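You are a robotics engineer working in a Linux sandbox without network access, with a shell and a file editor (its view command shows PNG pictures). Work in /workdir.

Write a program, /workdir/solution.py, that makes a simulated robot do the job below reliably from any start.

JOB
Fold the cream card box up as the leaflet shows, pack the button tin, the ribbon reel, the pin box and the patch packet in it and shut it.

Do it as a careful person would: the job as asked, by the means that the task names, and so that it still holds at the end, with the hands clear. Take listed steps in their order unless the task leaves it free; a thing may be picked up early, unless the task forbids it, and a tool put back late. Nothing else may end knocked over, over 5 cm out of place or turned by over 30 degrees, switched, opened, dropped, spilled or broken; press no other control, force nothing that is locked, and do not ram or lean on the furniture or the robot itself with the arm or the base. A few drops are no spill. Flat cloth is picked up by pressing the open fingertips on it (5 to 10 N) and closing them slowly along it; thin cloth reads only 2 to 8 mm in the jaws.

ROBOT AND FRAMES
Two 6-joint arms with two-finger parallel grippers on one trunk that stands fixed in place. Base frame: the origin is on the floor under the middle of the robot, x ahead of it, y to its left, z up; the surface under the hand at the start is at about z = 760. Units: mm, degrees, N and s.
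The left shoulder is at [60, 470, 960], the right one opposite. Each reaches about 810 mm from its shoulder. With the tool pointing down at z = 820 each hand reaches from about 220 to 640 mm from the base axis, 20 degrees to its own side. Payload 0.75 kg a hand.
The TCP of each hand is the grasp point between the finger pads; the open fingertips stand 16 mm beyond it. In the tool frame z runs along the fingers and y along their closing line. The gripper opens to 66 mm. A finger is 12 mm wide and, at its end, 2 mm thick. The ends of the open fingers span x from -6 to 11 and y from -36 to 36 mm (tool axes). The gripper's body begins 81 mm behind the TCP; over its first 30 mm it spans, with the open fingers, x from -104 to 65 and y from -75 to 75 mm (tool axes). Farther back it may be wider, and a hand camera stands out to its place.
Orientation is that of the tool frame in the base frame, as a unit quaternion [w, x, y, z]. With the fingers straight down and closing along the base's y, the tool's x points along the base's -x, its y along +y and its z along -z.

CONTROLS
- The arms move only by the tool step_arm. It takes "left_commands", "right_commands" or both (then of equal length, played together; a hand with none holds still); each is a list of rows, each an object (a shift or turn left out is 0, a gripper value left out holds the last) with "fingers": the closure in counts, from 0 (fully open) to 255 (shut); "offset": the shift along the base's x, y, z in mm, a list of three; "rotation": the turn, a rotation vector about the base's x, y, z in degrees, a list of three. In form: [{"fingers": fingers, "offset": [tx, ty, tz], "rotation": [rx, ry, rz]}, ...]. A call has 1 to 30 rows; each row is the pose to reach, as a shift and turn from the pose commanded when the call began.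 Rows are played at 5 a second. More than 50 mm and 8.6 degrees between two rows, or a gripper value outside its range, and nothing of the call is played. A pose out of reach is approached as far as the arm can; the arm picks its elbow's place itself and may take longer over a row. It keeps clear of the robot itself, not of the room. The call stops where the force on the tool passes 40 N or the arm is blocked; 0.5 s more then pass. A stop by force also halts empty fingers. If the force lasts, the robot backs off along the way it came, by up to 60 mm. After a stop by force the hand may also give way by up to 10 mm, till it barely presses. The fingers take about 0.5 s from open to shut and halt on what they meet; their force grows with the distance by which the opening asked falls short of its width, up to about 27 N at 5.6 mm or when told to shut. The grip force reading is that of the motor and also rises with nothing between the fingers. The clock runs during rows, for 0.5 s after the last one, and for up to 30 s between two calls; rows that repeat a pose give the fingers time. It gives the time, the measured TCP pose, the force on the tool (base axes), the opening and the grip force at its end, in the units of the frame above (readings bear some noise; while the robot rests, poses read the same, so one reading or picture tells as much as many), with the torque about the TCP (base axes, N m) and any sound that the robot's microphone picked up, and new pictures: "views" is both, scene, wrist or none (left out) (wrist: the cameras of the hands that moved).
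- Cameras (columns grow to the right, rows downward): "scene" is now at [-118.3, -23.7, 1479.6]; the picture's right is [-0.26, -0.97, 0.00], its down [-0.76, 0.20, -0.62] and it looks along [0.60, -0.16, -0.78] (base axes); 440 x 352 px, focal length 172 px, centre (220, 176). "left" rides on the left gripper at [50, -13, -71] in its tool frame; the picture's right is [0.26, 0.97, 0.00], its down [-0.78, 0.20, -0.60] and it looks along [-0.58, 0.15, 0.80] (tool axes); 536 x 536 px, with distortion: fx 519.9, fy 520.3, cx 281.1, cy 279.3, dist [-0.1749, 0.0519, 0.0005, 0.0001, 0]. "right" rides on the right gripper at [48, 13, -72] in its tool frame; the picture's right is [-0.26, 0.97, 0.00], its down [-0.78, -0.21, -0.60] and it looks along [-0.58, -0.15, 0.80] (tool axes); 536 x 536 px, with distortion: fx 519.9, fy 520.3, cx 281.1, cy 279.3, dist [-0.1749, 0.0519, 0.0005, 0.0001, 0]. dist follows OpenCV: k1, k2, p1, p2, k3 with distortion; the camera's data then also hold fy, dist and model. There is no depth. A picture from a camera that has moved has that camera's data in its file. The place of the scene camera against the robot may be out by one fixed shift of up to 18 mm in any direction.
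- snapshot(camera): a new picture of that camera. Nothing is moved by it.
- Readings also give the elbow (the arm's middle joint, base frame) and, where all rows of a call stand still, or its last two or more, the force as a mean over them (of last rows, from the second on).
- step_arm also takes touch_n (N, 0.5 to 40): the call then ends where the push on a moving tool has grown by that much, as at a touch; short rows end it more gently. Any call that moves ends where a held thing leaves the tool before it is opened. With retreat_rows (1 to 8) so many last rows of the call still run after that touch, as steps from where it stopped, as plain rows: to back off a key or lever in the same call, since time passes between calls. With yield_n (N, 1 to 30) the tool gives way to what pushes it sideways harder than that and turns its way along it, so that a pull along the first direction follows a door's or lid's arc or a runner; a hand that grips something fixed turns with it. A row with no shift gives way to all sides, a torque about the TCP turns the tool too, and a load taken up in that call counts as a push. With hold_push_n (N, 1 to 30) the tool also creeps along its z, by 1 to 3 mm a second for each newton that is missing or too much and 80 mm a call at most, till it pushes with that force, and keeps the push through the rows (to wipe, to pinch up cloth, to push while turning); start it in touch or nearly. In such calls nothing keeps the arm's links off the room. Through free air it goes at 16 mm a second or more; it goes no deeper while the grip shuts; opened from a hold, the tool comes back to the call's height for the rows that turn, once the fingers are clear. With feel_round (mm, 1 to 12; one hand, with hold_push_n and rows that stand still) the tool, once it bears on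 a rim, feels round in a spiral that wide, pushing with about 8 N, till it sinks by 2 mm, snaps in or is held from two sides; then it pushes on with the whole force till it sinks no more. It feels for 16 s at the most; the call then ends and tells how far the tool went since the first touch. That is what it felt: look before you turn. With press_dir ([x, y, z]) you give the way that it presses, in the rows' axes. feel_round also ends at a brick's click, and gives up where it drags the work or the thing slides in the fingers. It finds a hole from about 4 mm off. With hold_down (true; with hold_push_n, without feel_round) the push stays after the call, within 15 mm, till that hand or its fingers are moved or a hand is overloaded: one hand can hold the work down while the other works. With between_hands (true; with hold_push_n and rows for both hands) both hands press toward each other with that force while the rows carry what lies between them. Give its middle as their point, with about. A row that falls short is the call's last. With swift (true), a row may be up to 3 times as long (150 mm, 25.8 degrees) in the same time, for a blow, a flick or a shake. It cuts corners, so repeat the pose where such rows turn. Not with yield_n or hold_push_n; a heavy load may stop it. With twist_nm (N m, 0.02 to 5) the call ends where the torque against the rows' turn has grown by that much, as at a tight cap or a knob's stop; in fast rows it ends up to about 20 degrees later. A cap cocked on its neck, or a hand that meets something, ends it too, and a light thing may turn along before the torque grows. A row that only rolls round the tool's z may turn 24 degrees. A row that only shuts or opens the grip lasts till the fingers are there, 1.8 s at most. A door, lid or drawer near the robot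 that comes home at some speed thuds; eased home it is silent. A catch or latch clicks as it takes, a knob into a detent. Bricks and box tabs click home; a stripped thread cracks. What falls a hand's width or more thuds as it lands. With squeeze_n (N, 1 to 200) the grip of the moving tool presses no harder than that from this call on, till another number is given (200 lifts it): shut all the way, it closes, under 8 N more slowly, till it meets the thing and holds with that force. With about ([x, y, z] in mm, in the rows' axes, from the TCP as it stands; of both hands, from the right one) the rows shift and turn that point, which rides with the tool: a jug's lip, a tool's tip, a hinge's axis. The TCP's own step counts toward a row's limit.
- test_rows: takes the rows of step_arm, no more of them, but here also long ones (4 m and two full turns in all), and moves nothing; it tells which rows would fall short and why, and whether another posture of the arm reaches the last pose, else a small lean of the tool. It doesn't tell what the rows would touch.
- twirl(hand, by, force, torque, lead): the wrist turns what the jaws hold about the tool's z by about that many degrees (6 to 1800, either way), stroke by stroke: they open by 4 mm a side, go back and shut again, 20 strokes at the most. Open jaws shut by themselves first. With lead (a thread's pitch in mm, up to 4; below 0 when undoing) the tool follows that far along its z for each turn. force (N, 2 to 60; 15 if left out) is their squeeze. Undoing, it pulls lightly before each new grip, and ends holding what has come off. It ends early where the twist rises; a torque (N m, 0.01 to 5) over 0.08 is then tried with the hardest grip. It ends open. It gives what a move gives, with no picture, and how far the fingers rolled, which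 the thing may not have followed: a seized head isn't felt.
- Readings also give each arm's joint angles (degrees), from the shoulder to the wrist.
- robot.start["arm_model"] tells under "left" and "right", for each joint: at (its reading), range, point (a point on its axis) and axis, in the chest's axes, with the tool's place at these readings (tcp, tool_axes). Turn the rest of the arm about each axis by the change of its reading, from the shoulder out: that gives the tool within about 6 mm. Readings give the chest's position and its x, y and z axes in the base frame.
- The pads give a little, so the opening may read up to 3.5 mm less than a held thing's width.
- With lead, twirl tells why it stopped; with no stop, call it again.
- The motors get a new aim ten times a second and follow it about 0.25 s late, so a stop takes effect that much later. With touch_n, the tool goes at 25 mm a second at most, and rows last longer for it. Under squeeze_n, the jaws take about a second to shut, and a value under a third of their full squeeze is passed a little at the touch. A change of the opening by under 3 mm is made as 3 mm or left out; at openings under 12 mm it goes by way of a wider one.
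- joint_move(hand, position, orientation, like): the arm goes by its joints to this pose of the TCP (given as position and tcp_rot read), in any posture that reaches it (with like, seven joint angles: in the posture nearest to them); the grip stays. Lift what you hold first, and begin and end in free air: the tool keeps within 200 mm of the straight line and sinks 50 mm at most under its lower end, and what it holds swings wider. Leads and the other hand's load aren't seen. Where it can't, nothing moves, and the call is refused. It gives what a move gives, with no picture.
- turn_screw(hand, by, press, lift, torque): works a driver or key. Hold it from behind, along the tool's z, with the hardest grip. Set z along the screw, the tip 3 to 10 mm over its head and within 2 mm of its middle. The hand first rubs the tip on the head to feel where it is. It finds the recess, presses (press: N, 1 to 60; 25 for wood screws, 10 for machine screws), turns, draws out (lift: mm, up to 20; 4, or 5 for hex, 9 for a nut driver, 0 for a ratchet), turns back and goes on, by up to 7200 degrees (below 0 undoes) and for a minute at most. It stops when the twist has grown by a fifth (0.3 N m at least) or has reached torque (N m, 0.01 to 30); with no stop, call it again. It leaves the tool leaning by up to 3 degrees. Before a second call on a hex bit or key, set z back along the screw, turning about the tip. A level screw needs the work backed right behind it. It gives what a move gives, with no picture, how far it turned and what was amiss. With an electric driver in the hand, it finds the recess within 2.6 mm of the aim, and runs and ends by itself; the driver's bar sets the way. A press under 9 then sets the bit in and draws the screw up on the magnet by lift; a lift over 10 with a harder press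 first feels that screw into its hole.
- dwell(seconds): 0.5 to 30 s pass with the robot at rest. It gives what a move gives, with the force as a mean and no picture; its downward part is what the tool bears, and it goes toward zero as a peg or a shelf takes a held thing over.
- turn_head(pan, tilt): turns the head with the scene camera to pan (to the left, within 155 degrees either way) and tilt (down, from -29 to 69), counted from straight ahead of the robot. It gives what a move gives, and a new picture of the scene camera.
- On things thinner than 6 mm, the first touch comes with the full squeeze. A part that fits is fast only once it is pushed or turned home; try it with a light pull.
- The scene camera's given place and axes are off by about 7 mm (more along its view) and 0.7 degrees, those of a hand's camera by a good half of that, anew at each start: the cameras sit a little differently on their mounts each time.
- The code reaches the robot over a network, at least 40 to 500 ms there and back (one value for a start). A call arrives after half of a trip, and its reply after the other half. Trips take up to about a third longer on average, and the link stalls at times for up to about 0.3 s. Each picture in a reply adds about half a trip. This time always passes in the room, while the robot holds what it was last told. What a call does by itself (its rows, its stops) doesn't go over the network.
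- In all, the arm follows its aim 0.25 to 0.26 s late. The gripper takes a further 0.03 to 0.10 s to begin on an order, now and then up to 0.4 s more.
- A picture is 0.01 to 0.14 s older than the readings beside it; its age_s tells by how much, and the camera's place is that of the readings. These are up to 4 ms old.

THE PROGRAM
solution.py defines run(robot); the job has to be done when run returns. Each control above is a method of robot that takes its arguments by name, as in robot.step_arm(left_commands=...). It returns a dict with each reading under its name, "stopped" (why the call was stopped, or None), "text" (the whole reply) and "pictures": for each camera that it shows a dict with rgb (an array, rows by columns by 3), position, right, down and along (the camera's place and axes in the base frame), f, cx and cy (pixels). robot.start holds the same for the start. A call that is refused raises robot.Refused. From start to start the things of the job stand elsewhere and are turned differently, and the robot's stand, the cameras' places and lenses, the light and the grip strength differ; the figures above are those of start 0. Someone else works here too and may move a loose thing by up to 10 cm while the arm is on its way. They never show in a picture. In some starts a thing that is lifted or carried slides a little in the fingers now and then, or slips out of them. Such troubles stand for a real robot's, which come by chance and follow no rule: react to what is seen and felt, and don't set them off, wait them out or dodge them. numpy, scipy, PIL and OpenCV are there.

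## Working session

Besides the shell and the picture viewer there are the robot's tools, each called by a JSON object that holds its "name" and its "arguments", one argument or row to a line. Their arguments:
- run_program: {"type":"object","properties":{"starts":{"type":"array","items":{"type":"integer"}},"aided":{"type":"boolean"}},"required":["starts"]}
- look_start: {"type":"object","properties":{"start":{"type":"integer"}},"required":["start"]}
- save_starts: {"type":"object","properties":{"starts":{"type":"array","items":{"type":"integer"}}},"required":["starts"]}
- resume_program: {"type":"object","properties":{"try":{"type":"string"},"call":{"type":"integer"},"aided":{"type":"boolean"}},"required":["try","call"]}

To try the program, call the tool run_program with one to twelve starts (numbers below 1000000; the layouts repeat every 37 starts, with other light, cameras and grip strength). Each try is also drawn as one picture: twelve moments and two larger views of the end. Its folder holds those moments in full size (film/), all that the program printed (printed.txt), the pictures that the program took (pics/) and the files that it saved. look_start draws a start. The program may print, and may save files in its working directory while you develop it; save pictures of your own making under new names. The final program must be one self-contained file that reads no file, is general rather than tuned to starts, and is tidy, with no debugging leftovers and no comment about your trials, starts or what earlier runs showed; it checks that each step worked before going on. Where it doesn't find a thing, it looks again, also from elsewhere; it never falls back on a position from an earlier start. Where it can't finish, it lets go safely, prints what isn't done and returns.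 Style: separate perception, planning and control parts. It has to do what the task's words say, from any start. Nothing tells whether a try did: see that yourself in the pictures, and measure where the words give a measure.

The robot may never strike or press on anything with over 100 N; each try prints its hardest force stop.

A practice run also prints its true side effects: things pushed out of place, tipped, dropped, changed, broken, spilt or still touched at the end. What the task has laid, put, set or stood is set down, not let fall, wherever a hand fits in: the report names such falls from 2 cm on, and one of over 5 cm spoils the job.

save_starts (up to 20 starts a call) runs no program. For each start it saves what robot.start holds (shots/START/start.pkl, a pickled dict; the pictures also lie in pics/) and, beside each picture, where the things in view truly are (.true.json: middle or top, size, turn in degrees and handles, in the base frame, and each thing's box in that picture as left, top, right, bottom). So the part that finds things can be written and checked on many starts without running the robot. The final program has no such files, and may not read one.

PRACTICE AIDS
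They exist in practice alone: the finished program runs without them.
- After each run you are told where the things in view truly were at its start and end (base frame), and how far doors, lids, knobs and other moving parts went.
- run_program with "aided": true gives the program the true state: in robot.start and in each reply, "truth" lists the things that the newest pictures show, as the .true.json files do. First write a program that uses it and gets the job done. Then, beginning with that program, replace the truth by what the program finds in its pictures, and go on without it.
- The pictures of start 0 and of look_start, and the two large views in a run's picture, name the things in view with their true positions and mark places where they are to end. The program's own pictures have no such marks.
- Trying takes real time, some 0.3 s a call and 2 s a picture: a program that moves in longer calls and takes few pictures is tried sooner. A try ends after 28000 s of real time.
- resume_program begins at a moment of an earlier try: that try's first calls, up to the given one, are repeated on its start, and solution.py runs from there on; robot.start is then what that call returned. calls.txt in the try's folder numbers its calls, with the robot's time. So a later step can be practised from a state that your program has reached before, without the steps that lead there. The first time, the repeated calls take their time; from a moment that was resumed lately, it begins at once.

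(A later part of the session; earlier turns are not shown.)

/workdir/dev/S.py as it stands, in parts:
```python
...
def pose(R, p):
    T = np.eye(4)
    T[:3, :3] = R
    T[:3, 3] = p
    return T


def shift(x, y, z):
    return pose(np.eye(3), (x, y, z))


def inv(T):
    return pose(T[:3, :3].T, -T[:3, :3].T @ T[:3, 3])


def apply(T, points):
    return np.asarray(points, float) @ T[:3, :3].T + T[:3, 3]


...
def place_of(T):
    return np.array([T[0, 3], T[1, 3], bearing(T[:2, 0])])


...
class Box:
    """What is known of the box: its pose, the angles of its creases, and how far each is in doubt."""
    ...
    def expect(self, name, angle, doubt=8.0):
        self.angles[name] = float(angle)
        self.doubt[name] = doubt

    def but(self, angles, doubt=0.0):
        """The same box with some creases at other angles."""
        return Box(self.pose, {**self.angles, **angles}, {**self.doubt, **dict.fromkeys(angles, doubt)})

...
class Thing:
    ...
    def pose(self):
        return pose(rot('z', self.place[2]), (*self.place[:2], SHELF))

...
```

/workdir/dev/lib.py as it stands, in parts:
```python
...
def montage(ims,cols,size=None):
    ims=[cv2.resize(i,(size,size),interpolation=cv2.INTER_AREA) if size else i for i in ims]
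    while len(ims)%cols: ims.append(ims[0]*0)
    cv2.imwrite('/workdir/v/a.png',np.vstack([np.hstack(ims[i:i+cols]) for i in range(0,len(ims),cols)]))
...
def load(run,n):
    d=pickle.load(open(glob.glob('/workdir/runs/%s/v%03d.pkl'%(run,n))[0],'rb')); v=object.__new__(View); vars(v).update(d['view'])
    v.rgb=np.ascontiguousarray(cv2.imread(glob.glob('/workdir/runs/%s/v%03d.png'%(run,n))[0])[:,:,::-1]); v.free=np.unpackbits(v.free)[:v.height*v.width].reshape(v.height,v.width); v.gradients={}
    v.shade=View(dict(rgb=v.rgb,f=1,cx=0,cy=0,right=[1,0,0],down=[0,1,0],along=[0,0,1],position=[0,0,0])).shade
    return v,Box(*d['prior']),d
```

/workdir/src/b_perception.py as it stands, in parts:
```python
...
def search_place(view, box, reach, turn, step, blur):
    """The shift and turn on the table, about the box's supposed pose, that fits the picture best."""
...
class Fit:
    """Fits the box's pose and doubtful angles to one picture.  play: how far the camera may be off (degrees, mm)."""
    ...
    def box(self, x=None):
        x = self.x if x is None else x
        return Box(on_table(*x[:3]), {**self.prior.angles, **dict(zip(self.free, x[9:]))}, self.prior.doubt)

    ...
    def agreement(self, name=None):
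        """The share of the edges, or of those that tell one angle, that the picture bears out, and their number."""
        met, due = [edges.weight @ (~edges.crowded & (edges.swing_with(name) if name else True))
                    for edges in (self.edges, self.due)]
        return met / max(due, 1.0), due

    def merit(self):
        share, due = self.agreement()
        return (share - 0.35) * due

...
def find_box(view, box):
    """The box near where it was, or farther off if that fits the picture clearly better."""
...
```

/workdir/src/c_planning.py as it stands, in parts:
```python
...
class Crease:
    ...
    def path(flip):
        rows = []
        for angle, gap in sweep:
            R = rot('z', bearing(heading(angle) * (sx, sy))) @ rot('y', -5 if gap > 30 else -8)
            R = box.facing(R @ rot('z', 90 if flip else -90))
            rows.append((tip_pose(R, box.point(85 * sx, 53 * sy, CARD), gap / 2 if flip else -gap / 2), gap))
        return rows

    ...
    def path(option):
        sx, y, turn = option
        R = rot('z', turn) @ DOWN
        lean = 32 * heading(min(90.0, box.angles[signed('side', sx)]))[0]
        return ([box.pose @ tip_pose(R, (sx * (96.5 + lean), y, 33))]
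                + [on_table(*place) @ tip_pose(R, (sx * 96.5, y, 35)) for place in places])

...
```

```bash
cd /workdir; grep -E "FAIL|END" runs/104_*/log.txt | sed 's/runs.104_//; s/.log.txt//' | cut -c1-200; for s in 12 26; do sed -n '/^CK pack/,$p' runs/104_start$s/log.txt | cut -c1-220; done; tail -12 runs/104_start33/log.txt | cut -c1-200
```

```text
start0:END 2459.9 s-=90 front=90 fe-=90 top=79 inner=100 back=88 s+=89 be-=89 fe+=90 w-=98 lid=92 be+=90 flap=87 w+=99
start12:FAIL Unfinished('the box is not seen as it should be') [('shut', 2201), ('lead_flap', 2151), ('survey', 2288), ('survey', 1836)]
start12:END 2337.7 fe-=90 s-=89 front=90 top=84 inner=95 be-=92 back=49 fe+=90 s+=90 w-=98 lid=41 flap=70 w+=98 be+=91
start15:END 2786.2 s-=90 inner=99 fe-=90 front=90 top=80 be-=90 back=88 s+=91 fe+=90 w-=100 be+=90 w+=101 lid=92 flap=88
start17:END 2395.2 inner=93 top=86 fe-=90 front=89 s-=90 fe+=90 be-=90 back=88 w-=97 be+=90 s+=89 w+=100 lid=92 flap=87
start18:END 2553.3 front=90 top=82 inner=97 fe-=90 s-=90 fe+=90 s+=91 back=88 be-=90 w-=98 be+=90 w+=101 lid=92 flap=88
start19:END 2243.1 s+=91 front=90 back=88 fe+=90 top=82 be+=90 s-=89 inner=97 fe-=90 be-=90 w-=98 lid=92 w+=97 flap=88
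start2:END 2805.5 fe-=90 inner=98 s-=89 top=81 front=90 be-=90 fe+=90 back=88 w-=100 lid=92 be+=89 s+=89 w+=101 flap=88
start21:END 2730.1 front=89 top=87 inner=93 fe-=90 s-=89 fe+=90 s+=89 back=88 be-=90 w-=99 lid=92 be+=90 flap=87 w+=100
start24:END 2641.9 fe-=90 top=85 front=90 inner=94 s-=90 fe+=90 be-=90 s+=90 back=88 w-=98 lid=94 be+=90 flap=86 w+=99
start26:FAIL Unfinished('the box is not seen as it should be') [('shut', 2201), ('lead_flap', 2151), ('survey', 2288), ('survey', 1836)]
start26:END 2245.5 back=48 be-=91 s-=90 lid=36 w-=99 be+=93 s+=90 front=90 fe-=90 flap=49 w+=99 inner=99 top=80 fe+=90
start33:FAIL Unfinished("the left hand's camera does not make out the blank") [('fold_sides', 1932), ('calibrate', 2299), ('calibrate', 1849)]
start33:END 406.0 s-=76 fe-=-1 be-=-1
start9:END 2085.9 s-=90 inner=99 be-=90 fe-=90 top=80 back=88 front=90 w-=98 lid=92 fe+=90 s+=89 be+=89 flap=88 w+=97
CK pack 2135.3 fe-=90 s-=89 front=90 top=85 inner=95 be-=92 back=24 fe+=90 s+=90 w-=99 lid=-1 flap=51 w+=98 be+=91
 t2143 l v135 [425 -224 -5] [16 -3 -1] 0.77/538 flap=51(+6 0.7)
 t2163 r v136 [418 -223 -5] [9 -3 -1] 0.77/360 flap=51(+8 0.0)
 t2227 l v139(x3) [416 -222 -4] [8 -6 1] 0.68/197 flap=43(+23 1.0)
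  STOP row 5 (right hand):  at 43 N  t2261 servo:2335 servo:1483
 t2270 l v140 [422 -219 -5] [8 -3 0] 0.52/250 s-=89(+5 0.6) lid=72(+18 0.4) w+=98(+5 0.0) flap=70(-31 0.1)
 t2313 l v143(x3) [422 -219 -5] [8 -3 1] 0.52/250 s-=89(+5 0.6) lid=61(+7 0.4) w+=98(+5 0.0) flap=70(-31 0.1)
FAIL Unfinished('the box is not seen as it should be') [('shut', 2201), ('lead_flap', 2151), ('survey', 2288), ('survey', 1836)]
END 2337.7 fe-=90 s-=89 front=90 top=84 inner=95 be-=92 back=49 fe+=90 s+=90 w-=98 lid=41 flap=70 w+=98 be+=91
CK pack 2129.5 back=25 be-=91 s-=90 lid=-1 w-=99 be+=93 s+=90 front=90 fe-=90 flap=56 w+=99 inner=99 top=80 fe+=90
 t2137 l v100 [388 -235 -3] [-1 -3 -1] 0.79/526 
 t2153 r v101 [388 -233 -3] [-1 -1 -1] 0.76/286 
 t2222 l v104(x3) [388 -233 -3] [-0 -8 1] 0.76/286 flap=49(+7 0.0)
FAIL Unfinished('the box is not seen as it should be') [('shut', 2201), ('lead_flap', 2151), ('survey', 2288), ('survey', 1836)]
END 2245.5 back=48 be-=91 s-=90 lid=36 w-=99 be+=93 s+=90 front=90 fe-=90 flap=49 w+=99 inner=99 top=80 fe+=90
  bend 8->58 d9 lean 0 [-2.7 6.6]
 t173 r v13 [460 -344 -1] [-0 7 0] 0.96/225 s-=28(-1 0.9)
  STOP row 3 (right hand):  at 40 N  t196 bend:2306 bend:1612
  bend 27->67 d15 lean 0 [15.4]
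 t208 r v14 [467 -344 -1] [-0 8 1] 0.96/220 s-=32(-1 0.9)
  bend 32->87 d17 lean 0 [14.0]
 t244 r v15 [485 -346 -3] [0 7 0] 0.83/292 s-=36(-1 0.8)
  bend 35->150 d19 lean 0 
 t279 r v16 [493 -345 -4] [-1 8 0] 0.73/242 s-=76(+0 0.8)
 t302 r v17 [401 -308 -0] [-2 9 1] 0.88/122 s-=76(+10 0.7)
FAIL Unfinished("the left hand's camera does not make out the blank") [('fold_sides', 1932), ('calibrate', 2299), ('calibrate', 1849)]
END 406.0 s-=76 fe-=-1 be-=-1
```

```bash
cd /workdir; ls runs/104_start26/v1*.png | tail -8; python3 dev/ev.py 104_start26 102 103 104 105 106 107; f(){ awk -v a=$2 -v b=$3 '{t=substr($2,2)+0} t>=a && t<=b' runs/$1/trace.txt | sed 's/^[0-9]* //; s/ [a-z_/]*\/\([a-z_]*\) / \1 /' | cut -c1-190 | grep -v "survey\|travel"; }; f 104_start26 2165 2205
```

```text
runs/104_start26/v100.png
runs/104_start26/v101.png
runs/104_start26/v102.png
runs/104_start26/v103.png
runs/104_start26/v104.png
104_start26 102 [ -3.8 -17.6   0.4] 0.64/300 flap=49(+8 p56 0.79/39) 3.5s
104_start26 103 [-2.6 -4.8  0.5] 0.53/275 lid=65(+15 p68 0.34/104) 7.6s
104_start26 104 [ 0.7 -4.5 -1.1] 0.58/216 lid=65(+15 p68 0.44/120) flap=49(-11 p56 0.18/40) 7.0s
3 of 3
t2165 swing_lid r[-30 -303 40][-30 -292 53] e[0 -0 1] F[0 -1 1] g18/0 l[-97 34 53][-97 34 53] e[0 -0 -0] F[2 -2 14] g0/20 B[1 1 1] 
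t2172 swing_lid r[-30 -169 182][-30 -156 194] e[0 -161 22] F[2 -2 -0] g18/0 l[-97 34 53][-97 34 53] e[0 -0 -0] F[1 -2 14] g0/20 B[1 1 1] lid=7
t2177 swing_lid r[-30 -10 160][-29 5 170] e[0 -1 -0] F[-3 -2 0] g18/0 l[-97 34 53][-97 34 53] e[0 -0 -0] F[1 -1 14] g0/19 B[1 1 1] lid=40
t2179 swing_lid l[-97 37 59][-97 37 59] e[-0 3 -4] F[-0 -1 -2] g0/20 B[1 2 -0] 
t2181 let_go l[-97 36 60][-97 36 60] e[-0 2 -3] F[1 -1 -2] g0/20 B[1 2 -0] 
t2183 let_go l[-95 92 132][-95 92 132] e[1 -0 -0] F[2 -5 -1] g0/19 B[1 3 -0] back=90 flap=49
t2187 servo r[-28 -5 90][-28 11 97] e[2 1 2] F[0 2 2] g18/0 B[1 3 -0] lid=66
t2188 servo r[-29 -6 88][-29 10 95] e[1 -0 -0] F[0 0 2] g18/0 B[1 3 -0] lid=68
t2192 swing_lid r[-31 -109 57][-31 -45 74] e[-1 -0 1] F[4 3 0] g66/1 B[1 3 -0] back=89
t2195 servo r[-31 -93 44][-31 -44 73] e[-1 -2 -1] F[-0 -1 2] g57/0 B[1 4 -0] back=90 lid=66
t2196 servo r[-31 -93 44][-31 -44 73] e[-1 -2 -1] F[-1 -1 2] g57/0 B[1 4 -0] 
t2197 servo r[-32 -91 45][-32 -42 74] e[-2 -1 -1] F[-0 -1 2] g57/0 B[-0 6 -1] 
t2198 servo r[-32 -89 45][-32 -40 74] e[-2 1 -1] F[1 -1 2] g57/0 B[-0 7 -1] 
```

View /workdir/v/a.png

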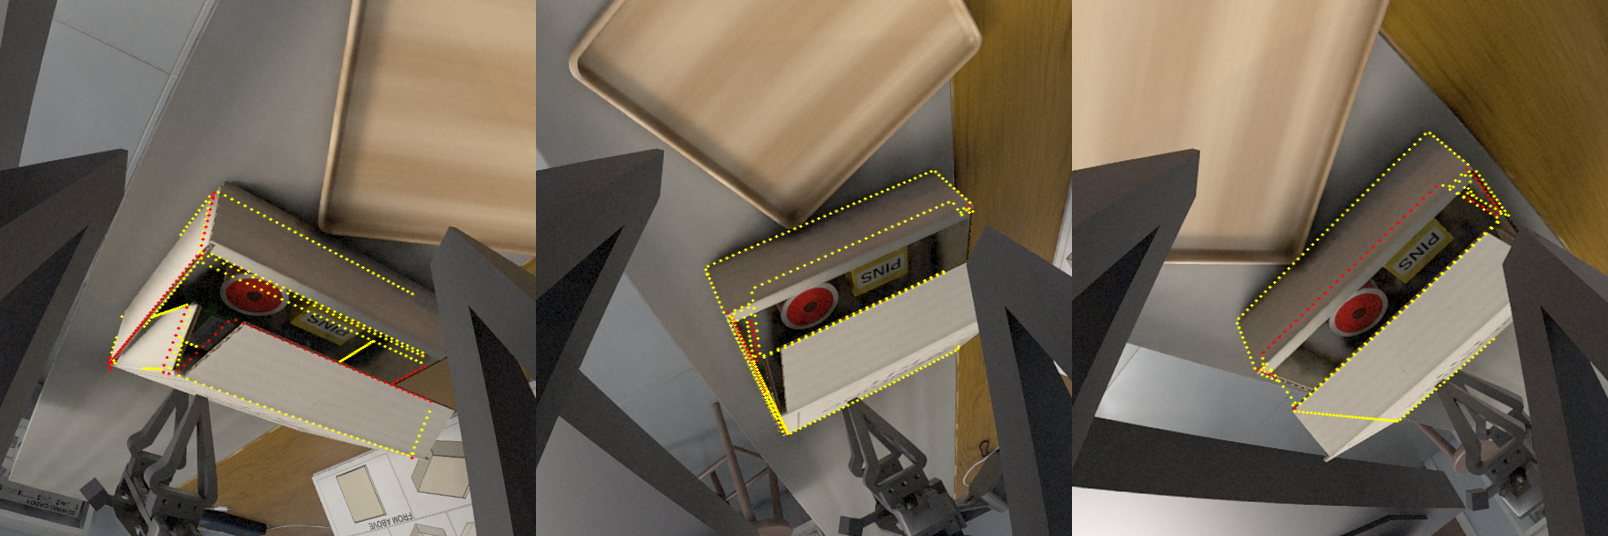

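```bash
cd /workdir/dev; cat lib.py | head -50; cat > ev3.py <<'EOF'
import sys; sys.path.insert(0,'/workdir/dev')
from lib import *
from multiprocessing import Pool
def jobs():
    out=[]
    for f in sorted(glob.glob('/workdir/runs/097_*/v*.pkl')+glob.glob('/workdir/runs/10[3-9]_*/v*.pkl')+glob.glob('/workdir/runs/11*/v*.pkl')):
        n=int(f[-7:-4])
        if n<85: continue
        v,b,d=load(f.split('/')[-2],n)
        if b.angles['back']==89.5 and b.angles['lid']==68: out.append((f.split('/')[-2],n))
    return out
def desc(fit,T,A):
    r=fit.box(); e=place_of(r.pose)-place_of(T)
    return '[%3.0f %3.0f %2.0f] lid%+3.0f flap%+3.0f %.2f/%3.0f'%(*e,r.angles['lid']-A['lid'],r.angles['flap']-A['flap'],*fit.agreement())
def one(a):
    v,b,d=load(*a); T,A=d['true']
    cur=find_box(v,b)
    tb=Box(b.pose,{**b.angles,**{k:A[k] for k in('lid','flap')}},{k:min(x,4.0) for k,x in b.doubt.items()})
    best=max((Fit(v,Box(search_place(v,Box(T@shift(x,y,0),tb.angles,tb.doubt),6,1,3,2),tb.angles,tb.doubt),reach=6) for x in (-8,0,8) for y in (-8,0,8)),key=Fit.merit)
    return '%-12s %3d lid %2.0f flap %2.0f pr%s | cur %s | true %s'%(*a,A['lid'],A['flap'],np.round(place_of(b.pose)-place_of(T)).astype(int),desc(cur,T,A),desc(best,T,A))
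if __name__=='__main__':
    J=jobs(); pickle.dump(J,open('ev3_jobs.pkl','wb'))
    for s in Pool(2).map(one,J): print(s)
EOF
time python3 ev3.py
```

```text
import glob,pickle,json,sys,time
for _f in sorted(glob.glob('/workdir/src/[a-e]_*.py')): exec(compile(open(_f).read(),_f,'exec'))
np.set_printoptions(precision=1,suppress=True,linewidth=200)
def draw(view,box,camera=None,gamma=.6):
    im=(255*(view.rgb/255.)**gamma).astype(np.uint8)[:,:,::-1].copy(); e=Edges(view,box,camera); e.select(view.shows(e.uv))
    for p,d in zip(e.uv,e.darker): cv2.circle(im,tuple(int(v*16) for v in p),14,(0,0,255) if d else (0,255,255),-1,cv2.LINE_AA,4)
    return im
def montage(ims,cols,size=None):
    ims=[cv2.resize(i,(size,size),interpolation=cv2.INTER_AREA) if size else i for i in ims]
    while len(ims)%cols: ims.append(ims[0]*0)
    cv2.imwrite('/workdir/v/a.png',np.vstack([np.hstack(ims[i:i+cols]) for i in range(0,len(ims),cols)]))
def shot(s):
    r=pickle.load(open('/workdir/shots/%d/start.pkl'%s,'rb')); T={}
    for f in glob.glob('/workdir/shots/%d/pics/*.true.json'%s):
        d=json.load(open(f)); T.update({t['name']:t for t in (d if isinstance(d,list) else d['things'])})
    return r,T
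def load(run,n):
    d=pickle.load(open(glob.glob('/workdir/runs/%s/v%03d.pkl'%(run,n))[0],'rb')); v=object.__new__(View); vars(v).update(d['view'])
    v.rgb=np.ascontiguousarray(cv2.imread(glob.glob('/workdir/runs/%s/v%03d.png'%(run,n))[0])[:,:,::-1]); v.free=np.unpackbits(v.free)[:v.height*v.width].reshape(v.height,v.width); v.gradients={}
    v.shade=View(dict(rgb=v.rgb,f=1,cx=0,cy=0,right=[1,0,0],down=[0,1,0],along=[0,0,1],position=[0,0,0])).shade
    return v,Box(*d['prior']),d
097_start13   97 lid 66 flap 52 pr[ 4 -6  0] | cur [  1  -4 -1] lid +1 flap +4 0.75/344 | true [  1  -4 -1] lid +1 flap +4 0.75/344
097_start13   99 lid 91 flap 88 pr[ 0 -5  0] | cur [ -0  -3 -0] lid -2 flap-50 0.70/320 | true [ -3  -4 -0] lid +0 flap +0 0.69/220
097_start13  101 lid 92 flap 87 pr[ 0 -3  0] | cur [ -0  -4 -0] lid -2 flap-39 0.70/333 | true [ -1  -3 -0] lid -2 flap +2 0.77/262
097_start13  103 lid 92 flap 87 pr[-7 -8  1] | cur [ -5  -7 -0] lid -2 flap-35 0.54/322 | true [ -1  -4 -0] lid -2 flap +1 0.77/270
097_start13  104 lid 92 flap 87 pr[-7 -8  1] | cur [ -4 -13 -0] lid-19 flap-39 0.59/186 | true [ -1  -6 -1] lid -2 flap +2 0.84/228
097_start13  105 lid 92 flap 87 pr[-7 -8  1] | cur [ -0  -3 -1] lid -8 flap-42 0.80/206 | true [ -0  -4 -1] lid -3 flap -1 0.75/284
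097_start16  117 lid 66 flap 48 pr[3 1 1] | cur [  3   5  0] lid +1 flap +3 0.70/318 | true [  3   5  0] lid +1 flap +3 0.67/319
097_start20   94 lid 68 flap 45 pr[0 1 0] | cur [  3 -10 -0] lid +2 flap +7 0.62/282 | true [  1   3 -0] lid +1 flap +2 0.75/274
097_start20   95 lid 68 flap 45 pr[0 1 0] | cur [ -4   1  1] lid+15 flap -5 0.67/245 | true [ -1   1  0] lid +1 flap +4 0.75/254
097_start22  100 lid 66 flap 48 pr[ 0 -6  1] | cur [  1  -0 -0] lid +1 flap +3 0.75/342 | true [  1  -0 -0] lid +1 flap +3 0.76/342
097_start30  104 lid 67 flap 48 pr[ 5 -4  1] | cur [  4  -8  0] lid +2 flap-10 0.61/303 | true [  3  -4  0] lid +2 flap -4 0.49/356
097_start30  105 lid 67 flap 48 pr[ 5 -4  1] | cur [  3  -5  0] lid +2 flap +5 0.75/275 | true [  3  -5  0] lid +2 flap +3 0.58/296
097_start30  106 lid 67 flap 48 pr[ 5 -4  1] | cur [ -8 -16  2] lid+15 flap +0 0.38/274 | true [  4   1  0] lid +1 flap +2 0.72/216
097_start30  107 lid 66 flap 48 pr[ 5 -4  1] | cur [  3  -5  0] lid +2 flap +8 0.59/266 | true [  2  -5  0] lid +2 flap +7 0.59/265
097_start31  113 lid 67 flap 54 pr[-3  0  1] | cur [ -2   4 -0] lid +1 flap -2 0.69/392 | true [ -2   4 -0] lid +1 flap -2 0.71/391
097_start4   104 lid 65 flap 46 pr[ 4 -7  1] | cur [  4  -4  0] lid +2 flap +5 0.70/375 | true [  4  -4  0] lid +2 flap +1 0.71/374
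103_start10  115 lid 67 flap 45 pr[ 8 -9  0] | cur [  7  -7 -1] lid +2 flap -0 0.70/340 | true [  7  -7 -1] lid +2 flap -0 0.70/340
103_start10  117 lid 88 flap 90 pr[ 8 -6 -1] | cur [  7  -4 -1] lid -2 flap-23 0.63/352 | true [  4  -5 -1] lid -2 flap +6 0.64/316
103_start10  118 lid 88 flap 90 pr[ 8 -6 -1] | cur [  7  -4 -1] lid -2 flap-41 0.69/298 | true [  7  -4 -1] lid -2 flap +4 0.67/292
103_start14  106 lid 60 flap 48 pr[ -4 -14   3] | cur [ -9   3  0] lid+22 flap+23 0.51/347 | true [ -4  -2 -0] lid +2 flap +2 0.71/436
103_start14  107 lid 59 flap 48 pr[ -4 -15   3] | cur [ -6  -3 -0] lid+17 flap+28 0.69/228 | true [ -6  -0 -0] lid +1 flap +4 0.57/256
103_start14  109 lid 54 flap 55 pr[-4 -1  0] | cur [ -8   0 -0] lid+15 flap-11 0.54/256 | true [ -5  11 -1] lid -0 flap -1 0.56/263
103_start14  110 lid 54 flap 55 pr[-4 -2  0] | cur [ -4  -1 -0] lid +1 flap +5 0.72/397 | true [ -8  -3 -0] lid +1 flap +2 0.64/394
103_start27  111 lid 65 flap 52 pr[4 1 2] | cur [  2  -4  1] lid +3 flap +8 0.62/302 | true [  2   7  1] lid -1 flap +5 0.59/312
103_start27  112 lid 65 flap 52 pr[4 0 2] | cur [ -0   4  1] lid+15 flap -4 0.64/244 | true [ -0   7  1] lid +1 flap +3 0.72/270
103_start5   108 lid 65 flap 46 pr[-4 -1  2] | cur [ -8   3  1] lid +2 flap+11 0.66/402 | true [ -9   3  1] lid +2 flap -0 0.67/400
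103_start5   109 lid 65 flap 46 pr[-4 -1  2] | cur [-10   3  1] lid +2 flap -5 0.73/329 | true [-11   2  1] lid +0 flap +4 0.69/326
104_start0   107 lid 67 flap 48 pr[4 4 2] | cur [  1   8  1] lid +2 flap -2 0.71/396 | true [  2   9  1] lid +2 flap -2 0.71/396
104_start12  137 lid 66 flap 43 pr[10 -7  0] | cur [ 13  -1 -1] lid +2 flap +4 0.62/330 | true [ 15  -1 -1] lid +2 flap +2 0.68/322
104_start12  138 lid 67 flap 43 pr[10 -7  0] | cur [  7 -22 -0] lid+18 flap+29 0.53/291 | true [ 13  -8 -1] lid +1 flap +5 0.71/274
104_start12  139 lid 67 flap 43 pr[10 -7  0] | cur [  8  -6  1] lid -0 flap+23 0.68/197 | true [ 12  -1  1] lid -0 flap +4 0.52/222
104_start12  141 lid 60 flap 70 pr[ 8 -3  1] | cur [ 10  -6  0] lid+14 flap-21 0.49/186 | true [  9  -4  1] lid -0 flap +9 0.63/224
104_start12  142 lid 60 flap 70 pr[ 8 -3  1] | cur [ 13   4  1] lid +0 flap-28 0.53/348 | true [ 12  -7 -0] lid -1 flap+13 0.67/280
104_start12  143 lid 61 flap 70 pr[ 8 -3  1] | cur [ 14  -6  1] lid+14 flap-16 0.48/159 | true [ 16   5  2] lid +0 flap +3 0.62/210
104_start15  104 lid 64 flap 45 pr[ 0 -1  1] | cur [ -1   5  0] lid +1 flap +2 0.71/336 | true [ -0   6 -0] lid +0 flap+13 0.68/322
104_start17  104 lid 68 flap 45 pr[1 2 2] | cur [ -0   8  1] lid +1 flap +2 0.78/298 | true [ -0   8  1] lid +1 flap +2 0.78/298
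104_start18  104 lid 65 flap 49 pr[-5  4  2] | cur [ -3  -2  0] lid +3 flap -1 0.61/320 | true [ -6  10  1] lid +1 flap +3 0.69/319
104_start18  105 lid 65 flap 49 pr[-6  4  2] | cur [ -7  10  0] lid+15 flap -6 0.63/274 | true [ -8   8  1] lid +1 flap +6 0.63/296
104_start19  101 lid 66 flap 44 pr[ 9 -9  0] | cur [  6  -6 -1] lid +2 flap +4 0.69/400 | true [  6  -6 -1] lid +2 flap +2 0.70/400
104_start2   110 lid 65 flap 50 pr[  2 -10   1] | cur [  1  -8 -1] lid +1 flap+19 0.66/346 | true [ -2  -5 -1] lid +2 flap +2 0.77/339
104_start2   111 lid 66 flap 50 pr[  3 -10   1] | cur [ -4  -8 -1] lid +2 flap+10 0.68/283 | true [ -1  -6 -1] lid -0 flap +8 0.69/266
104_start2   113 lid 90 flap 89 pr[ 0 -8 -1] | cur [ -1  -5 -1] lid -2 flap-59 0.58/197 | true [  1  -5 -1] lid +1 flap +3 0.67/257
104_start2   114 lid 90 flap 89 pr[ 0 -8 -1] | cur [ -2 -17 -1] lid -4 flap-54 0.63/204 | true [  1  -6 -1] lid -2 flap +1 0.71/232
104_start2   116 lid 91 flap 89 pr[-8 -7  0] | cur [ -1 -18 -1] lid-13 flap-23 0.62/200 | true [ -1  -6 -1] lid -2 flap +3 0.71/214
104_start2   117 lid 91 flap 89 pr[-8 -7  0] | cur [ -3  -7 -1] lid -1 flap-20 0.74/406 | true [ -2  -7 -1] lid -2 flap +0 0.69/345
104_start2   119 lid 91 flap 88 pr[-2 -7 -1] | cur [ -1  -6 -1] lid -3 flap-25 0.74/279 | true [ -1  -6 -1] lid -2 flap +3 0.81/293
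104_start21  112 lid 67 flap 46 pr[  4 -15  -1] | cur [  6 -25 -1] lid+17 flap +5 0.57/293 | true [  5  -3 -1] lid +0 flap -0 0.58/323
104_start21  113 lid 67 flap 46 pr[  4 -15  -1] | cur [  9 -18 -2] lid+16 flap +0 0.57/284 | true [  2 -13 -1] lid +1 flap +3 0.64/266
104_start21  114 lid 67 flap 46 pr[  4 -15  -1] | cur [  4 -16 -2] lid +2 flap +3 0.64/232 | true [  8  -5 -1] lid +0 flap +1 0.45/262
104_start24  104 lid 66 flap 46 pr[-9  3  2] | cur [-12  -5  1] lid+16 flap +3 0.52/272 | true [-13  11  1] lid +1 flap +4 0.55/299
104_start24  105 lid 66 flap 46 pr[-9  3  2] | cur [-12   8  1] lid+15 flap +2 0.65/267 | true [-14   8  2] lid +1 flap +6 0.72/280
104_start26  102 lid 65 flap 49 pr[ 0 -8  1] | cur [ -4 -18  0] lid +3 flap +8 0.64/300 | true [ -1  -3 -0] lid +1 flap +3 0.72/302
104_start26  103 lid 65 flap 49 pr[ 0 -8  1] | cur [ -3  -5  0] lid+15 flap +3 0.53/275 | true [ -3  -1  0] lid +1 flap +2 0.70/252
104_start26  104 lid 65 flap 49 pr[ 0 -8  1] | cur [  1  -5 -1] lid+15 flap-11 0.58/216 | true [ -0  -1 -0] lid +1 flap +1 0.73/218
104_start9    97 lid 65 flap 49 pr[-3  4  1] | cur [ -0  11  1] lid +2 flap +3 0.64/356 | true [  2  11  1] lid +2 flap +2 0.68/349
104_start9    98 lid 65 flap 49 pr[-3  4  1] | cur [  3  -2  1] lid +3 flap +9 0.63/284 | true [ -0   9  1] lid +1 flap +5 0.69/288
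real	4m35.404s
user	8m50.589s
sys	0m1.729s
```

```bash
cd /workdir/dev; cat > ev4.py <<'EOF'
import sys; sys.path.insert(0,'/workdir/dev')
from lib import *
from multiprocessing import Pool
from ev3 import desc
def held_box(view, box):
    starts=[Box(box.pose@shift(0,y,0),box.angles,box.doubt) for y in (-4,0,4,8)]
    fits=[Fit(view,Box(search_place(view,b,6,2,3.0,2.0),b.angles,b.doubt),reach=5.0) for b in starts[1::2]]+[Fit(view,b,reach=6.0) for b in starts]
    return fits
def one(a):
    v,b,d=load(*a); T,A=d['true']
    if A['lid']>80: return None
    b=b.but({}); b.pose=b.pose@shift(0,5,0); b.doubt={k:min(x,3.0) for k,x in b.doubt.items()}
    b.expect('lid',67,3.0); b.expect('flap',50 if A['flap']<55 else 62,5.0)
    fits=held_box(v,b)
    rows=[(apply(inv(b.pose),f.box().pose[:3,3])[1],f.merit(),f.agreement()[0],desc(f,T,A)) for f in fits]
    s='%-12s %3d %2.0f %2.0f '%(*a,A['lid'],A['flap'])
    for k in (0.0,0.3):
        r=max(rows,key=lambda r:r[1]-k*r[0]**2); s+='| dy%+3.0f %s'%(r[0],r[3])
    return s
if __name__=='__main__':
    for s in Pool(2).map(one,pickle.load(open('ev3_jobs.pkl','rb'))):
        if s: print(s)
EOF
time python3 ev4.py
```

```text
097_start13   97 66 52 | dy -2 [  0  -3 -1] lid +1 flap +3 0.73/340| dy -2 [  0  -3 -1] lid +1 flap +3 0.73/340
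097_start16  117 66 48 | dy -2 [  3   5  0] lid +1 flap +3 0.70/318| dy -2 [  3   5  0] lid +1 flap +3 0.70/318
097_start20   94 68 45 | dy +1 [ -0   8 -0] lid +0 flap +2 0.62/283| dy +1 [ -0   8 -0] lid +0 flap +2 0.62/283
097_start20   95 68 45 | dy -5 [ -1   1  0] lid +1 flap +4 0.74/244| dy -5 [ -1   1  0] lid +1 flap +4 0.74/244
097_start22  100 66 48 | dy +0 [  1  -0 -0] lid +1 flap +3 0.76/343| dy +0 [  1  -0 -0] lid +1 flap +3 0.76/343
097_start30  104 67 48 | dy -5 [  3  -4  0] lid +2 flap -4 0.49/360| dy -2 [  3  -1  0] lid +1 flap -3 0.49/358
097_start30  105 67 48 | dy -6 [  3  -5  0] lid +2 flap +4 0.56/298| dy -6 [  3  -5  0] lid +2 flap +4 0.56/298
097_start30  106 67 48 | dy +0 [  4   1  0] lid +1 flap +1 0.72/214| dy +0 [  4   1  0] lid +1 flap +1 0.72/214
097_start30  107 66 48 | dy -6 [  3  -5  0] lid +2 flap +7 0.59/266| dy -6 [  3  -5  0] lid +2 flap +7 0.59/266
097_start31  113 67 54 | dy -0 [ -2   5 -0] lid +1 flap -2 0.71/391| dy -0 [ -2   5 -0] lid +1 flap -2 0.71/391
097_start4   104 65 46 | dy -2 [  4  -4  0] lid +2 flap +2 0.71/375| dy -2 [  4  -4  0] lid +2 flap +2 0.71/375
103_start10  115 67 45 | dy -0 [  6  -4 -1] lid +1 flap +3 0.67/354| dy -0 [  6  -4 -1] lid +1 flap +3 0.67/354
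103_start14  106 60 48 | dy +6 [ -5  -3 -0] lid +9 flap -7 0.59/366| dy +6 [ -5  -3 -0] lid +9 flap -7 0.59/366
103_start14  107 59 48 | dy +8 [ -7  -2 -0] lid +8 flap +5 0.53/287| dy +8 [ -7  -2 -0] lid +8 flap +5 0.53/287
103_start14  109 54 55 | dy -3 [ -6   2 -0] lid+14 flap-11 0.51/240| dy -3 [ -6   2 -0] lid+14 flap-11 0.51/240
103_start14  110 54 55 | dy -8 [ -6  -4 -0] lid+13 flap -0 0.54/418| dy -8 [ -6  -4 -0] lid+13 flap -0 0.54/418
103_start27  111 65 52 | dy -2 [  2   4  1] lid +1 flap +4 0.77/304| dy -1 [  2   5  1] lid +1 flap +4 0.77/304
103_start27  112 65 52 | dy +1 [ -1   6  2] lid +1 flap +4 0.77/255| dy +1 [ -1   6  2] lid +1 flap +4 0.77/255
103_start5   108 65 46 | dy -2 [ -9   3  1] lid +2 flap -0 0.68/400| dy -2 [ -9   3  1] lid +2 flap -0 0.68/400
103_start5   109 65 46 | dy -2 [ -9   3  1] lid +1 flap +9 0.80/326| dy -2 [ -9   3  1] lid +1 flap +8 0.80/326
104_start0   107 67 48 | dy -0 [  2   9  1] lid +2 flap -2 0.71/396| dy -0 [  2   9  1] lid +2 flap -2 0.71/396
104_start12  137 66 43 | dy -0 [ 12  -2 -1] lid +2 flap +2 0.64/330| dy -0 [ 12  -2 -1] lid +2 flap +2 0.64/330
104_start12  138 67 43 | dy -6 [ 13  -8 -1] lid +1 flap +5 0.70/274| dy -6 [ 13  -8 -1] lid +1 flap +5 0.70/274
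104_start12  139 67 43 | dy -4 [ 10  -6  1] lid +1 flap +4 0.65/216| dy -4 [ 10  -6  1] lid +1 flap +4 0.65/216
104_start12  141 60 70 | dy -7 [  8  -5  1] lid +7 flap -8 0.53/195| dy -7 [  8  -5  1] lid +7 flap -8 0.53/195
104_start12  142 60 70 | dy -4 [ 10  -2  2] lid +7 flap-10 0.48/194| dy -4 [ 10  -2  2] lid +7 flap-10 0.48/194
104_start12  143 61 70 | dy-11 [  6  -8  2] lid +6 flap -8 0.48/167| dy +3 [ 15   4  1] lid +7 flap -7 0.34/160
104_start15  104 64 45 | dy +2 [ -1   6  0] lid +1 flap +2 0.71/332| dy +2 [ -1   6  0] lid +1 flap +2 0.71/332
104_start17  104 68 45 | dy +1 [ -0   8  1] lid +1 flap +2 0.78/298| dy +1 [ -0   8  1] lid +1 flap +2 0.78/298
104_start18  104 65 49 | dy -0 [ -6   9  1] lid +1 flap +4 0.70/320| dy -0 [ -6   9  1] lid +1 flap +4 0.70/320
104_start18  105 65 49 | dy -1 [ -8   9  1] lid +1 flap +6 0.67/278| dy -1 [ -8   9  1] lid +1 flap +6 0.67/278
104_start19  101 66 44 | dy -2 [  6  -6 -1] lid +2 flap +3 0.69/400| dy -2 [  6  -6 -1] lid +2 flap +3 0.69/400
104_start2   110 65 50 | dy -1 [ -2  -5 -1] lid +2 flap +2 0.77/338| dy -1 [ -2  -5 -1] lid +2 flap +2 0.77/338
104_start2   111 66 50 | dy -3 [  0  -8 -1] lid +2 flap +7 0.76/280| dy -3 [  0  -8 -1] lid +2 flap +7 0.76/280
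104_start21  112 67 46 | dy -7 [ 10 -18 -2] lid +1 flap +4 0.77/329| dy -7 [ 10 -18 -2] lid +1 flap +4 0.77/329
104_start21  113 67 46 | dy -8 [  6 -19 -1] lid +1 flap +5 0.75/280| dy -8 [  6 -19 -1] lid +1 flap +5 0.75/280
104_start21  114 67 46 | dy -6 [  1 -16 -1] lid +1 flap +4 0.60/241| dy -6 [  1 -16 -1] lid +1 flap +4 0.60/241
104_start24  104 66 46 | dy +3 [-11  11  1] lid +1 flap +3 0.69/296| dy +3 [-11  11  1] lid +1 flap +3 0.69/296
104_start24  105 66 46 | dy -1 [-14   8  2] lid +1 flap +6 0.72/279| dy -1 [-14   8  2] lid +1 flap +6 0.72/279
104_start26  102 65 49 | dy -6 [ -1  -8 -0] lid +1 flap +4 0.77/304| dy -2 [  0  -5 -0] lid +1 flap +3 0.76/302
104_start26  103 65 49 | dy +0 [ -3  -2  0] lid +1 flap +3 0.70/259| dy +0 [ -3  -2  0] lid +1 flap +3 0.70/259
104_start26  104 65 49 | dy +2 [ -0  -1 -0] lid +1 flap +1 0.74/218| dy +2 [ -0  -1 -0] lid +1 flap +1 0.74/218
104_start9    97 65 49 | dy +3 [  2  11  1] lid +2 flap +2 0.68/349| dy +3 [  2  11  1] lid +2 flap +2 0.68/349
104_start9    98 65 49 | dy +1 [ -0   9  1] lid +1 flap +5 0.70/288| dy +1 [ -0   9  1] lid +1 flap +5 0.70/288
real	1m17.237s
user	2m19.919s
sys	0m0.258s
```

```bash
cd /workdir/dev; cat > ev5.py <<'EOF'
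import sys; sys.path.insert(0,'/workdir/dev')
from lib import *
from multiprocessing import Pool
from ev3 import desc
def find_held_box(view, box):
    starts = [Box(box.pose @ shift(0, y, 0), box.angles, box.doubt) for y in (-4, 0, 4, 8)]
    starts += [Box(search_place(view, start, 6, 2, 3.0, 2.0), box.angles, box.doubt) for start in starts[1::2]]
    return max((Fit(view, start, reach=5.5) for start in starts), key=Fit.merit)
def jobs():
    out=[]
    for f in sorted(glob.glob('/workdir/runs/097_*/v*.pkl')+glob.glob('/workdir/runs/10[3-9]_*/v*.pkl')+glob.glob('/workdir/runs/11*/v*.pkl')):
        n=int(f[-7:-4])
        if n<85: continue
        v,b,d=load(f.split('/')[-2],n)
        if b.angles['back']==88 and b.angles['lid']==83: out.append((f.split('/')[-2],n))
    return out
def one(a):
    v,b,d=load(*a); T,A=d['true']
    b.doubt={k:min(x,3.0) for k,x in b.doubt.items()}
    s='%-12s %3d %2.0f %2.0f %2.0f '%(*a,A['back'],A['lid'],A['flap'])
    for lid,flap in ((85,90),(91,88),(85,60),(74,60),(62,60)):
        c=b.but({'lid':lid},3.0).but({'flap':flap},5.0); f=find_held_box(v,c)
        s+='| %3.0f %.2f %2.0f %2.0f'%(f.merit(),f.agreement()[0],f.box().angles['lid'],f.box().angles['flap'])
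    return s
if __name__=='__main__':
    J=jobs(); pickle.dump(J,open('ev5_jobs.pkl','wb'))
    for s in Pool(2).map(one,J): print(s)
EOF
time python3 ev5.py
```

```text
097_start13   98 88 91 88 |  61 0.61 88 84|  63 0.63 91 80|  51 0.54 87 62|  53 0.58 75 58|  42 0.52 62 65
097_start13  100 88 92 87 |  29 0.48 86 88| 101 0.75 92 91|  15 0.41 87 62|  60 0.63 73 51|  33 0.48 63 60
097_start13  102 88 92 87 |  22 0.45 86 90|  90 0.71 92 90|  28 0.46 87 74|  37 0.51 74 47|  23 0.45 63 62
097_start13  106 88 92 87 |  36 0.52 88 86|  99 0.74 92 90|  17 0.42 87 63|  44 0.54 75 57|  22 0.43 62 60
097_start16  118 87 85 91 |  59 0.60 84 96|  60 0.58 92 93|  48 0.57 84 50|  37 0.50 75 62|   9 0.38 62 62
097_start20   96 88 91 88 |  51 0.57 87 87|  88 0.68 92 97|  23 0.43 87 63|  53 0.56 75 61|  48 0.53 62 63
097_start22  101 87 85 91 |  72 0.66 85 94|  64 0.60 92 92|  53 0.59 84 50|  39 0.51 75 62|  14 0.40 62 60
097_start30  108 90 82 95 |  64 0.64 85 86|  73 0.65 92 93|  46 0.57 85 55|  44 0.54 75 62|  22 0.44 62 59
097_start31  114 87 90 89 |  65 0.64 87 84|  86 0.70 92 93|  36 0.53 87 48|  51 0.58 74 55|  25 0.44 62 59
097_start4   105 87 84 92 |  79 0.68 83 90|  76 0.63 92 88|  77 0.71 83 44|  64 0.61 74 56|  65 0.61 62 59
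103_start10  116 87 88 90 |  66 0.56 85 91|  90 0.61 92 89|  85 0.63 87 60|  71 0.57 73 62|  62 0.53 62 60
103_start10  119 87 86 91 | 114 0.70 86 94|  91 0.59 92 91|  96 0.63 85 64|  76 0.57 75 69|  55 0.50 63 61
103_start14  108 90 52 55 |  38 0.52 85 89|  36 0.50 91 88|  29 0.50 85 56|  46 0.53 73 66|  43 0.54 62 63
103_start14  111 87 85 92 |  93 0.73 84 96|  82 0.64 93 91|  73 0.68 83 54|  59 0.57 74 56|  34 0.49 62 59
103_start27  113 87 89 90 |  44 0.54 85 84|  53 0.56 92 92|  27 0.46 85 61|  47 0.57 72 64|   2 0.36 62 62
103_start5   110 87 85 92 |  79 0.71 84 94|  66 0.61 92 93|  57 0.63 84 51|  50 0.58 75 62|  18 0.41 62 57
104_start0   108 87 88 90 | 110 0.73 87 86| 107 0.68 93 93| 117 0.74 86 56|  89 0.67 75 50|  55 0.54 62 60
104_start12  140 89 72 70 |  23 0.45 86 88|  20 0.43 91 87|  -1 0.35 86 59|  59 0.63 73 68|  -6 0.33 62 60
104_start15  105 87 83 92 |  59 0.60 83 94|  53 0.56 92 93|  18 0.43 83 57|  30 0.48 76 49|  13 0.40 63 61
104_start17  105 87 85 91 |  82 0.70 84 93|  68 0.61 92 92|  65 0.65 84 51|  48 0.55 75 60|  25 0.44 62 59
104_start18  106 87 87 91 |  63 0.64 87 97|  64 0.61 92 94|  51 0.59 86 45|  40 0.53 75 63|  11 0.39 62 57
104_start19  102 87 88 91 |  41 0.53 85 87|  58 0.58 92 90|  37 0.53 86 43|  43 0.55 75 58|   3 0.36 62 59
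104_start2   112 87 90 89 |  64 0.64 86 84|  79 0.67 92 93|  40 0.52 86 61|  54 0.61 73 65|  23 0.44 62 62
104_start2   115 88 91 89 |  41 0.53 86 91|  75 0.70 91 94|  22 0.44 87 61|  46 0.55 74 61|  23 0.42 63 55
104_start2   118 88 91 88 | 106 0.73 86 83| 130 0.78 91 92| 106 0.77 86 46|  54 0.54 73 70|  39 0.51 63 61
104_start2   120 88 91 88 |  94 0.71 86 83| 110 0.73 91 93|  86 0.67 86 61|  52 0.57 76 58|  37 0.51 61 54
104_start21  115 87 87 91 |  56 0.58 84 87|  42 0.51 92 93|  30 0.47 86 56|  33 0.48 75 59|  -4 0.34 61 62
104_start24  106 87 85 92 |  77 0.68 84 92|  59 0.58 92 94|  59 0.62 84 48|  38 0.51 75 65|  19 0.42 62 60
104_start9    99 87 86 91 |  65 0.64 86 85|  53 0.56 92 94|  49 0.58 86 49|  20 0.45 73 53|  -9 0.32 61 60
real	4m21.621s
user	7m45.638s
sys	0m0.359s
```

```bash
cd /workdir/dev; python3 - <<'EOF'
from lib import *
ims=[]
for r,n in (('103_start14',106),('103_start14',107),('103_start14',109),('104_start12',137),('104_start12',140),('104_start12',142)):
    v,b,d=load(r,n); ims.append((255*(v.rgb/255.)**.6).astype(np.uint8)[:,:,::-1].copy()); print({k:round(x) for k,x in d['true'][1].items()})
montage(ims,3)
EOF
cd ..;  f(){ awk -v a=$2 -v b=$3 '{t=substr($2,2)+0} t>=a && t<=b' runs/$1/trace.txt | sed 's/^[0-9]* //; s/ [a-z_/]*\/\([a-z_]*\) / \1 /' | cut -c1-190 | grep -v "survey\|travel"; }; f 104_start12 2230 2266; f 103_start14 2380 2400
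```

```text
{'inner': 99, 'top': 80, 'front': 90, 'front ear+': 90, 'front ear-': 90, 'side-': 89, 'side+': 90, 'back': 90, 'back ear-': 92, 'wing-': 98, 'lid': 60, 'back ear+': 92, 'wing+': 101, 'flap': 48}
{'inner': 99, 'top': 80, 'front': 90, 'front ear+': 90, 'front ear-': 90, 'side-': 89, 'side+': 90, 'back': 90, 'back ear-': 92, 'wing-': 98, 'lid': 59, 'back ear+': 92, 'wing+': 101, 'flap': 48}
{'inner': 99, 'top': 80, 'front': 90, 'front ear+': 90, 'front ear-': 90, 'side-': 89, 'side+': 90, 'back': 90, 'back ear-': 92, 'wing-': 98, 'lid': 54, 'back ear+': 92, 'wing+': 101, 'flap': 55}
{'front ear-': 90, 'side-': 89, 'front': 90, 'top': 84, 'inner': 95, 'back ear-': 92, 'back': 90, 'front ear+': 90, 'side+': 90, 'wing-': 98, 'lid': 66, 'flap': 43, 'wing+': 98, 'back ear+': 91}
{'front ear-': 90, 'side-': 89, 'front': 90, 'top': 84, 'inner': 95, 'back ear-': 92, 'back': 89, 'front ear+': 90, 'side+': 90, 'wing-': 98, 'lid': 72, 'flap': 70, 'wing+': 98, 'back ear+': 91}
{'front ear-': 90, 'side-': 89, 'front': 90, 'top': 84, 'inner': 95, 'back ear-': 92, 'back': 89, 'front ear+': 90, 'side+': 90, 'wing-': 98, 'lid': 60, 'flap': 70, 'wing+': 98, 'back ear+': 91}
t2239 servo l[-29 118 87][-29 118 87] e[1 -1 -2] F[-3 3 0] g0/16 B[-9 5 -1] 
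t2240 servo l[-30 118 84][-30 118 84] e[0 -1 -5] F[2 -2 1] g0/16 B[-9 5 -1] 
t2241 servo l[-32 120 80][-32 120 80] e[-2 1 -9] F[3 -4 -1] g0/16 B[-9 5 -1] 
t2245 servo l[-29 86 74][-29 86 74] e[1 3 6] F[-5 8 -1] g0/17 B[-5 4 -2] back=89 lid=64 flap=97
t2246 servo l[-29 84 72][-29 84 72] e[1 1 4] F[-4 7 1] g0/16 B[-5 4 -2] flap=100
t2246 servo l[-29 83 70][-29 83 70] e[1 -0 3] F[-1 5 0] g0/16 B[-5 4 -2] flap=101
t2247 servo r[-28 -93 46][-27 -43 75] e[1 -2 0] F[0 -3 7] g57/1 l[-29 84 68][-29 84 68] e[1 1 0] F[-3 8 -2] g0/16 B[-5 4 -2] 
t2248 servo r[-28 -92 46][-27 -43 75] e[2 -1 0] F[-0 -5 9] g57/0 l[-29 84 67][-29 84 67] e[1 1 -0] F[-3 8 -1] g0/16 B[-6 5 -2] back=90 flap=102
t2249 servo r[-28 -92 46][-27 -43 75] e[2 -1 -0] F[2 -5 10] g57/0 l[-29 84 67][-29 84 67] e[1 1 -1] F[-3 8 -3] g0/16 B[-6 5 -2] 
t2250 servo l[-30 76 62][-30 76 62] e[-0 -1 1] F[-4 10 0] g0/16 B[-7 5 -2] lid=67 flap=113
t2251 servo l[-31 76 62][-31 76 62] e[-1 -1 1] F[-5 9 0] g0/17 B[-7 5 -2] 
t2252 servo l[-30 77 61][-30 77 61] e[-0 -0 -0] F[-4 9 -0] g0/16 B[-7 5 -2] 
t2253 servo r[-29 -93 47][-28 -42 73] e[1 -2 2] F[-2 -6 9] g57/0 l[-31 79 58][-31 79 58] e[-1 2 -3] F[-5 10 -2] g0/16 B[-7 5 -2] lid=68 flap=112
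t2254 servo r[-28 -91 48][-28 -41 73] e[2 -0 2] F[-2 -9 6] g56/0 l[-30 79 58][-30 79 58] e[-0 2 -3] F[-5 11 0] g0/16 B[-7 5 -2] 
t2255 servo r[-28 -91 47][-27 -40 72] e[2 0 1] F[-3 -8 10] g57/0 l[-30 80 58][-30 80 58] e[0 3 -3] F[-4 10 -3] g0/17 B[-6 6 -2] flap=113
t2256 servo r[-27 -90 47][-27 -39 73] e[2 1 2] F[-1 -10 13] g57/0 l[-29 80 59][-29 80 59] e[1 3 -2] F[-7 12 -3] g0/16 B[-6 7 -2] flap=114
t2257 servo r[-28 -90 47][-27 -40 73] e[2 1 1] F[1 -7 11] g57/0 l[-29 80 59][-29 80 59] e[1 3 -2] F[-3 7 -2] g0/17 B[-6 7 -2] flap=116
t2257 servo l[-29 79 59][-29 79 59] e[1 2 -2] F[-2 6 -2] g0/16 B[-5 7 -2] flap=118
t2259 servo r[-28 -89 50][-27 -39 71] e[2 1 4] F[-2 -9 20] g54/1 l[-29 79 54][-29 79 54] e[1 2 -7] F[-3 8 -4] g0/16 B[-5 7 -2] lid=70 flap=119
t2260 servo l[-29 81 56][-29 81 56] e[1 4 -5] F[-2 9 -5] g0/16 B[-5 7 -2] lid=69
t2261 servo r[-25 -90 54][-24 -39 72] e[5 0 8] F[2 0 1] g54/0 l[-26 83 55][-26 83 55] e[4 6 -6] F[2 -2 1] g0/16 B[-3 6 -2] back=89 lid=71 flap=106
t2263 lead_flap l[-22 102 85][-22 102 85] e[3 -6 18] F[5 -6 -1] g0/16 B[-3 6 -1] flap=73
t2264 let_go l[-22 102 85][-22 102 85] e[3 -6 19] F[4 -6 -1] g0/16 B[-3 6 -1] 
t2385 swing_lid r[-30 -301 41][-30 -290 55] e[-0 1 -0] F[1 -0 1] g18/0 l[-96 34 55][-96 34 55] e[1 1 2] F[3 -4 15] g0/21 B[3 -1 0] 
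t2392 swing_lid r[-30 -159 184][-30 -146 196] e[-0 -151 25] F[1 -1 -2] g18/0 l[-96 34 55][-96 34 55] e[1 1 2] F[1 -2 15] g0/22 B[3 -1 0] lid=7
t2398 swing_lid r[-28 -10 160][-28 5 170] e[2 -1 -0] F[-3 -2 0] g18/0 l[-97 34 55][-97 34 55] e[0 1 2] F[1 -1 16] g0/21 B[3 -1 0] lid=39
t2400 swing_lid l[-98 34 67][-98 34 67] e[-0 1 4] F[1 -4 -3] g0/21 B[3 -1 0] 
t2400 relax l[-98 34 68][-98 34 68] e[-0 0 5] F[0 -0 -2] g0/21 B[3 0 0] flap=53
```

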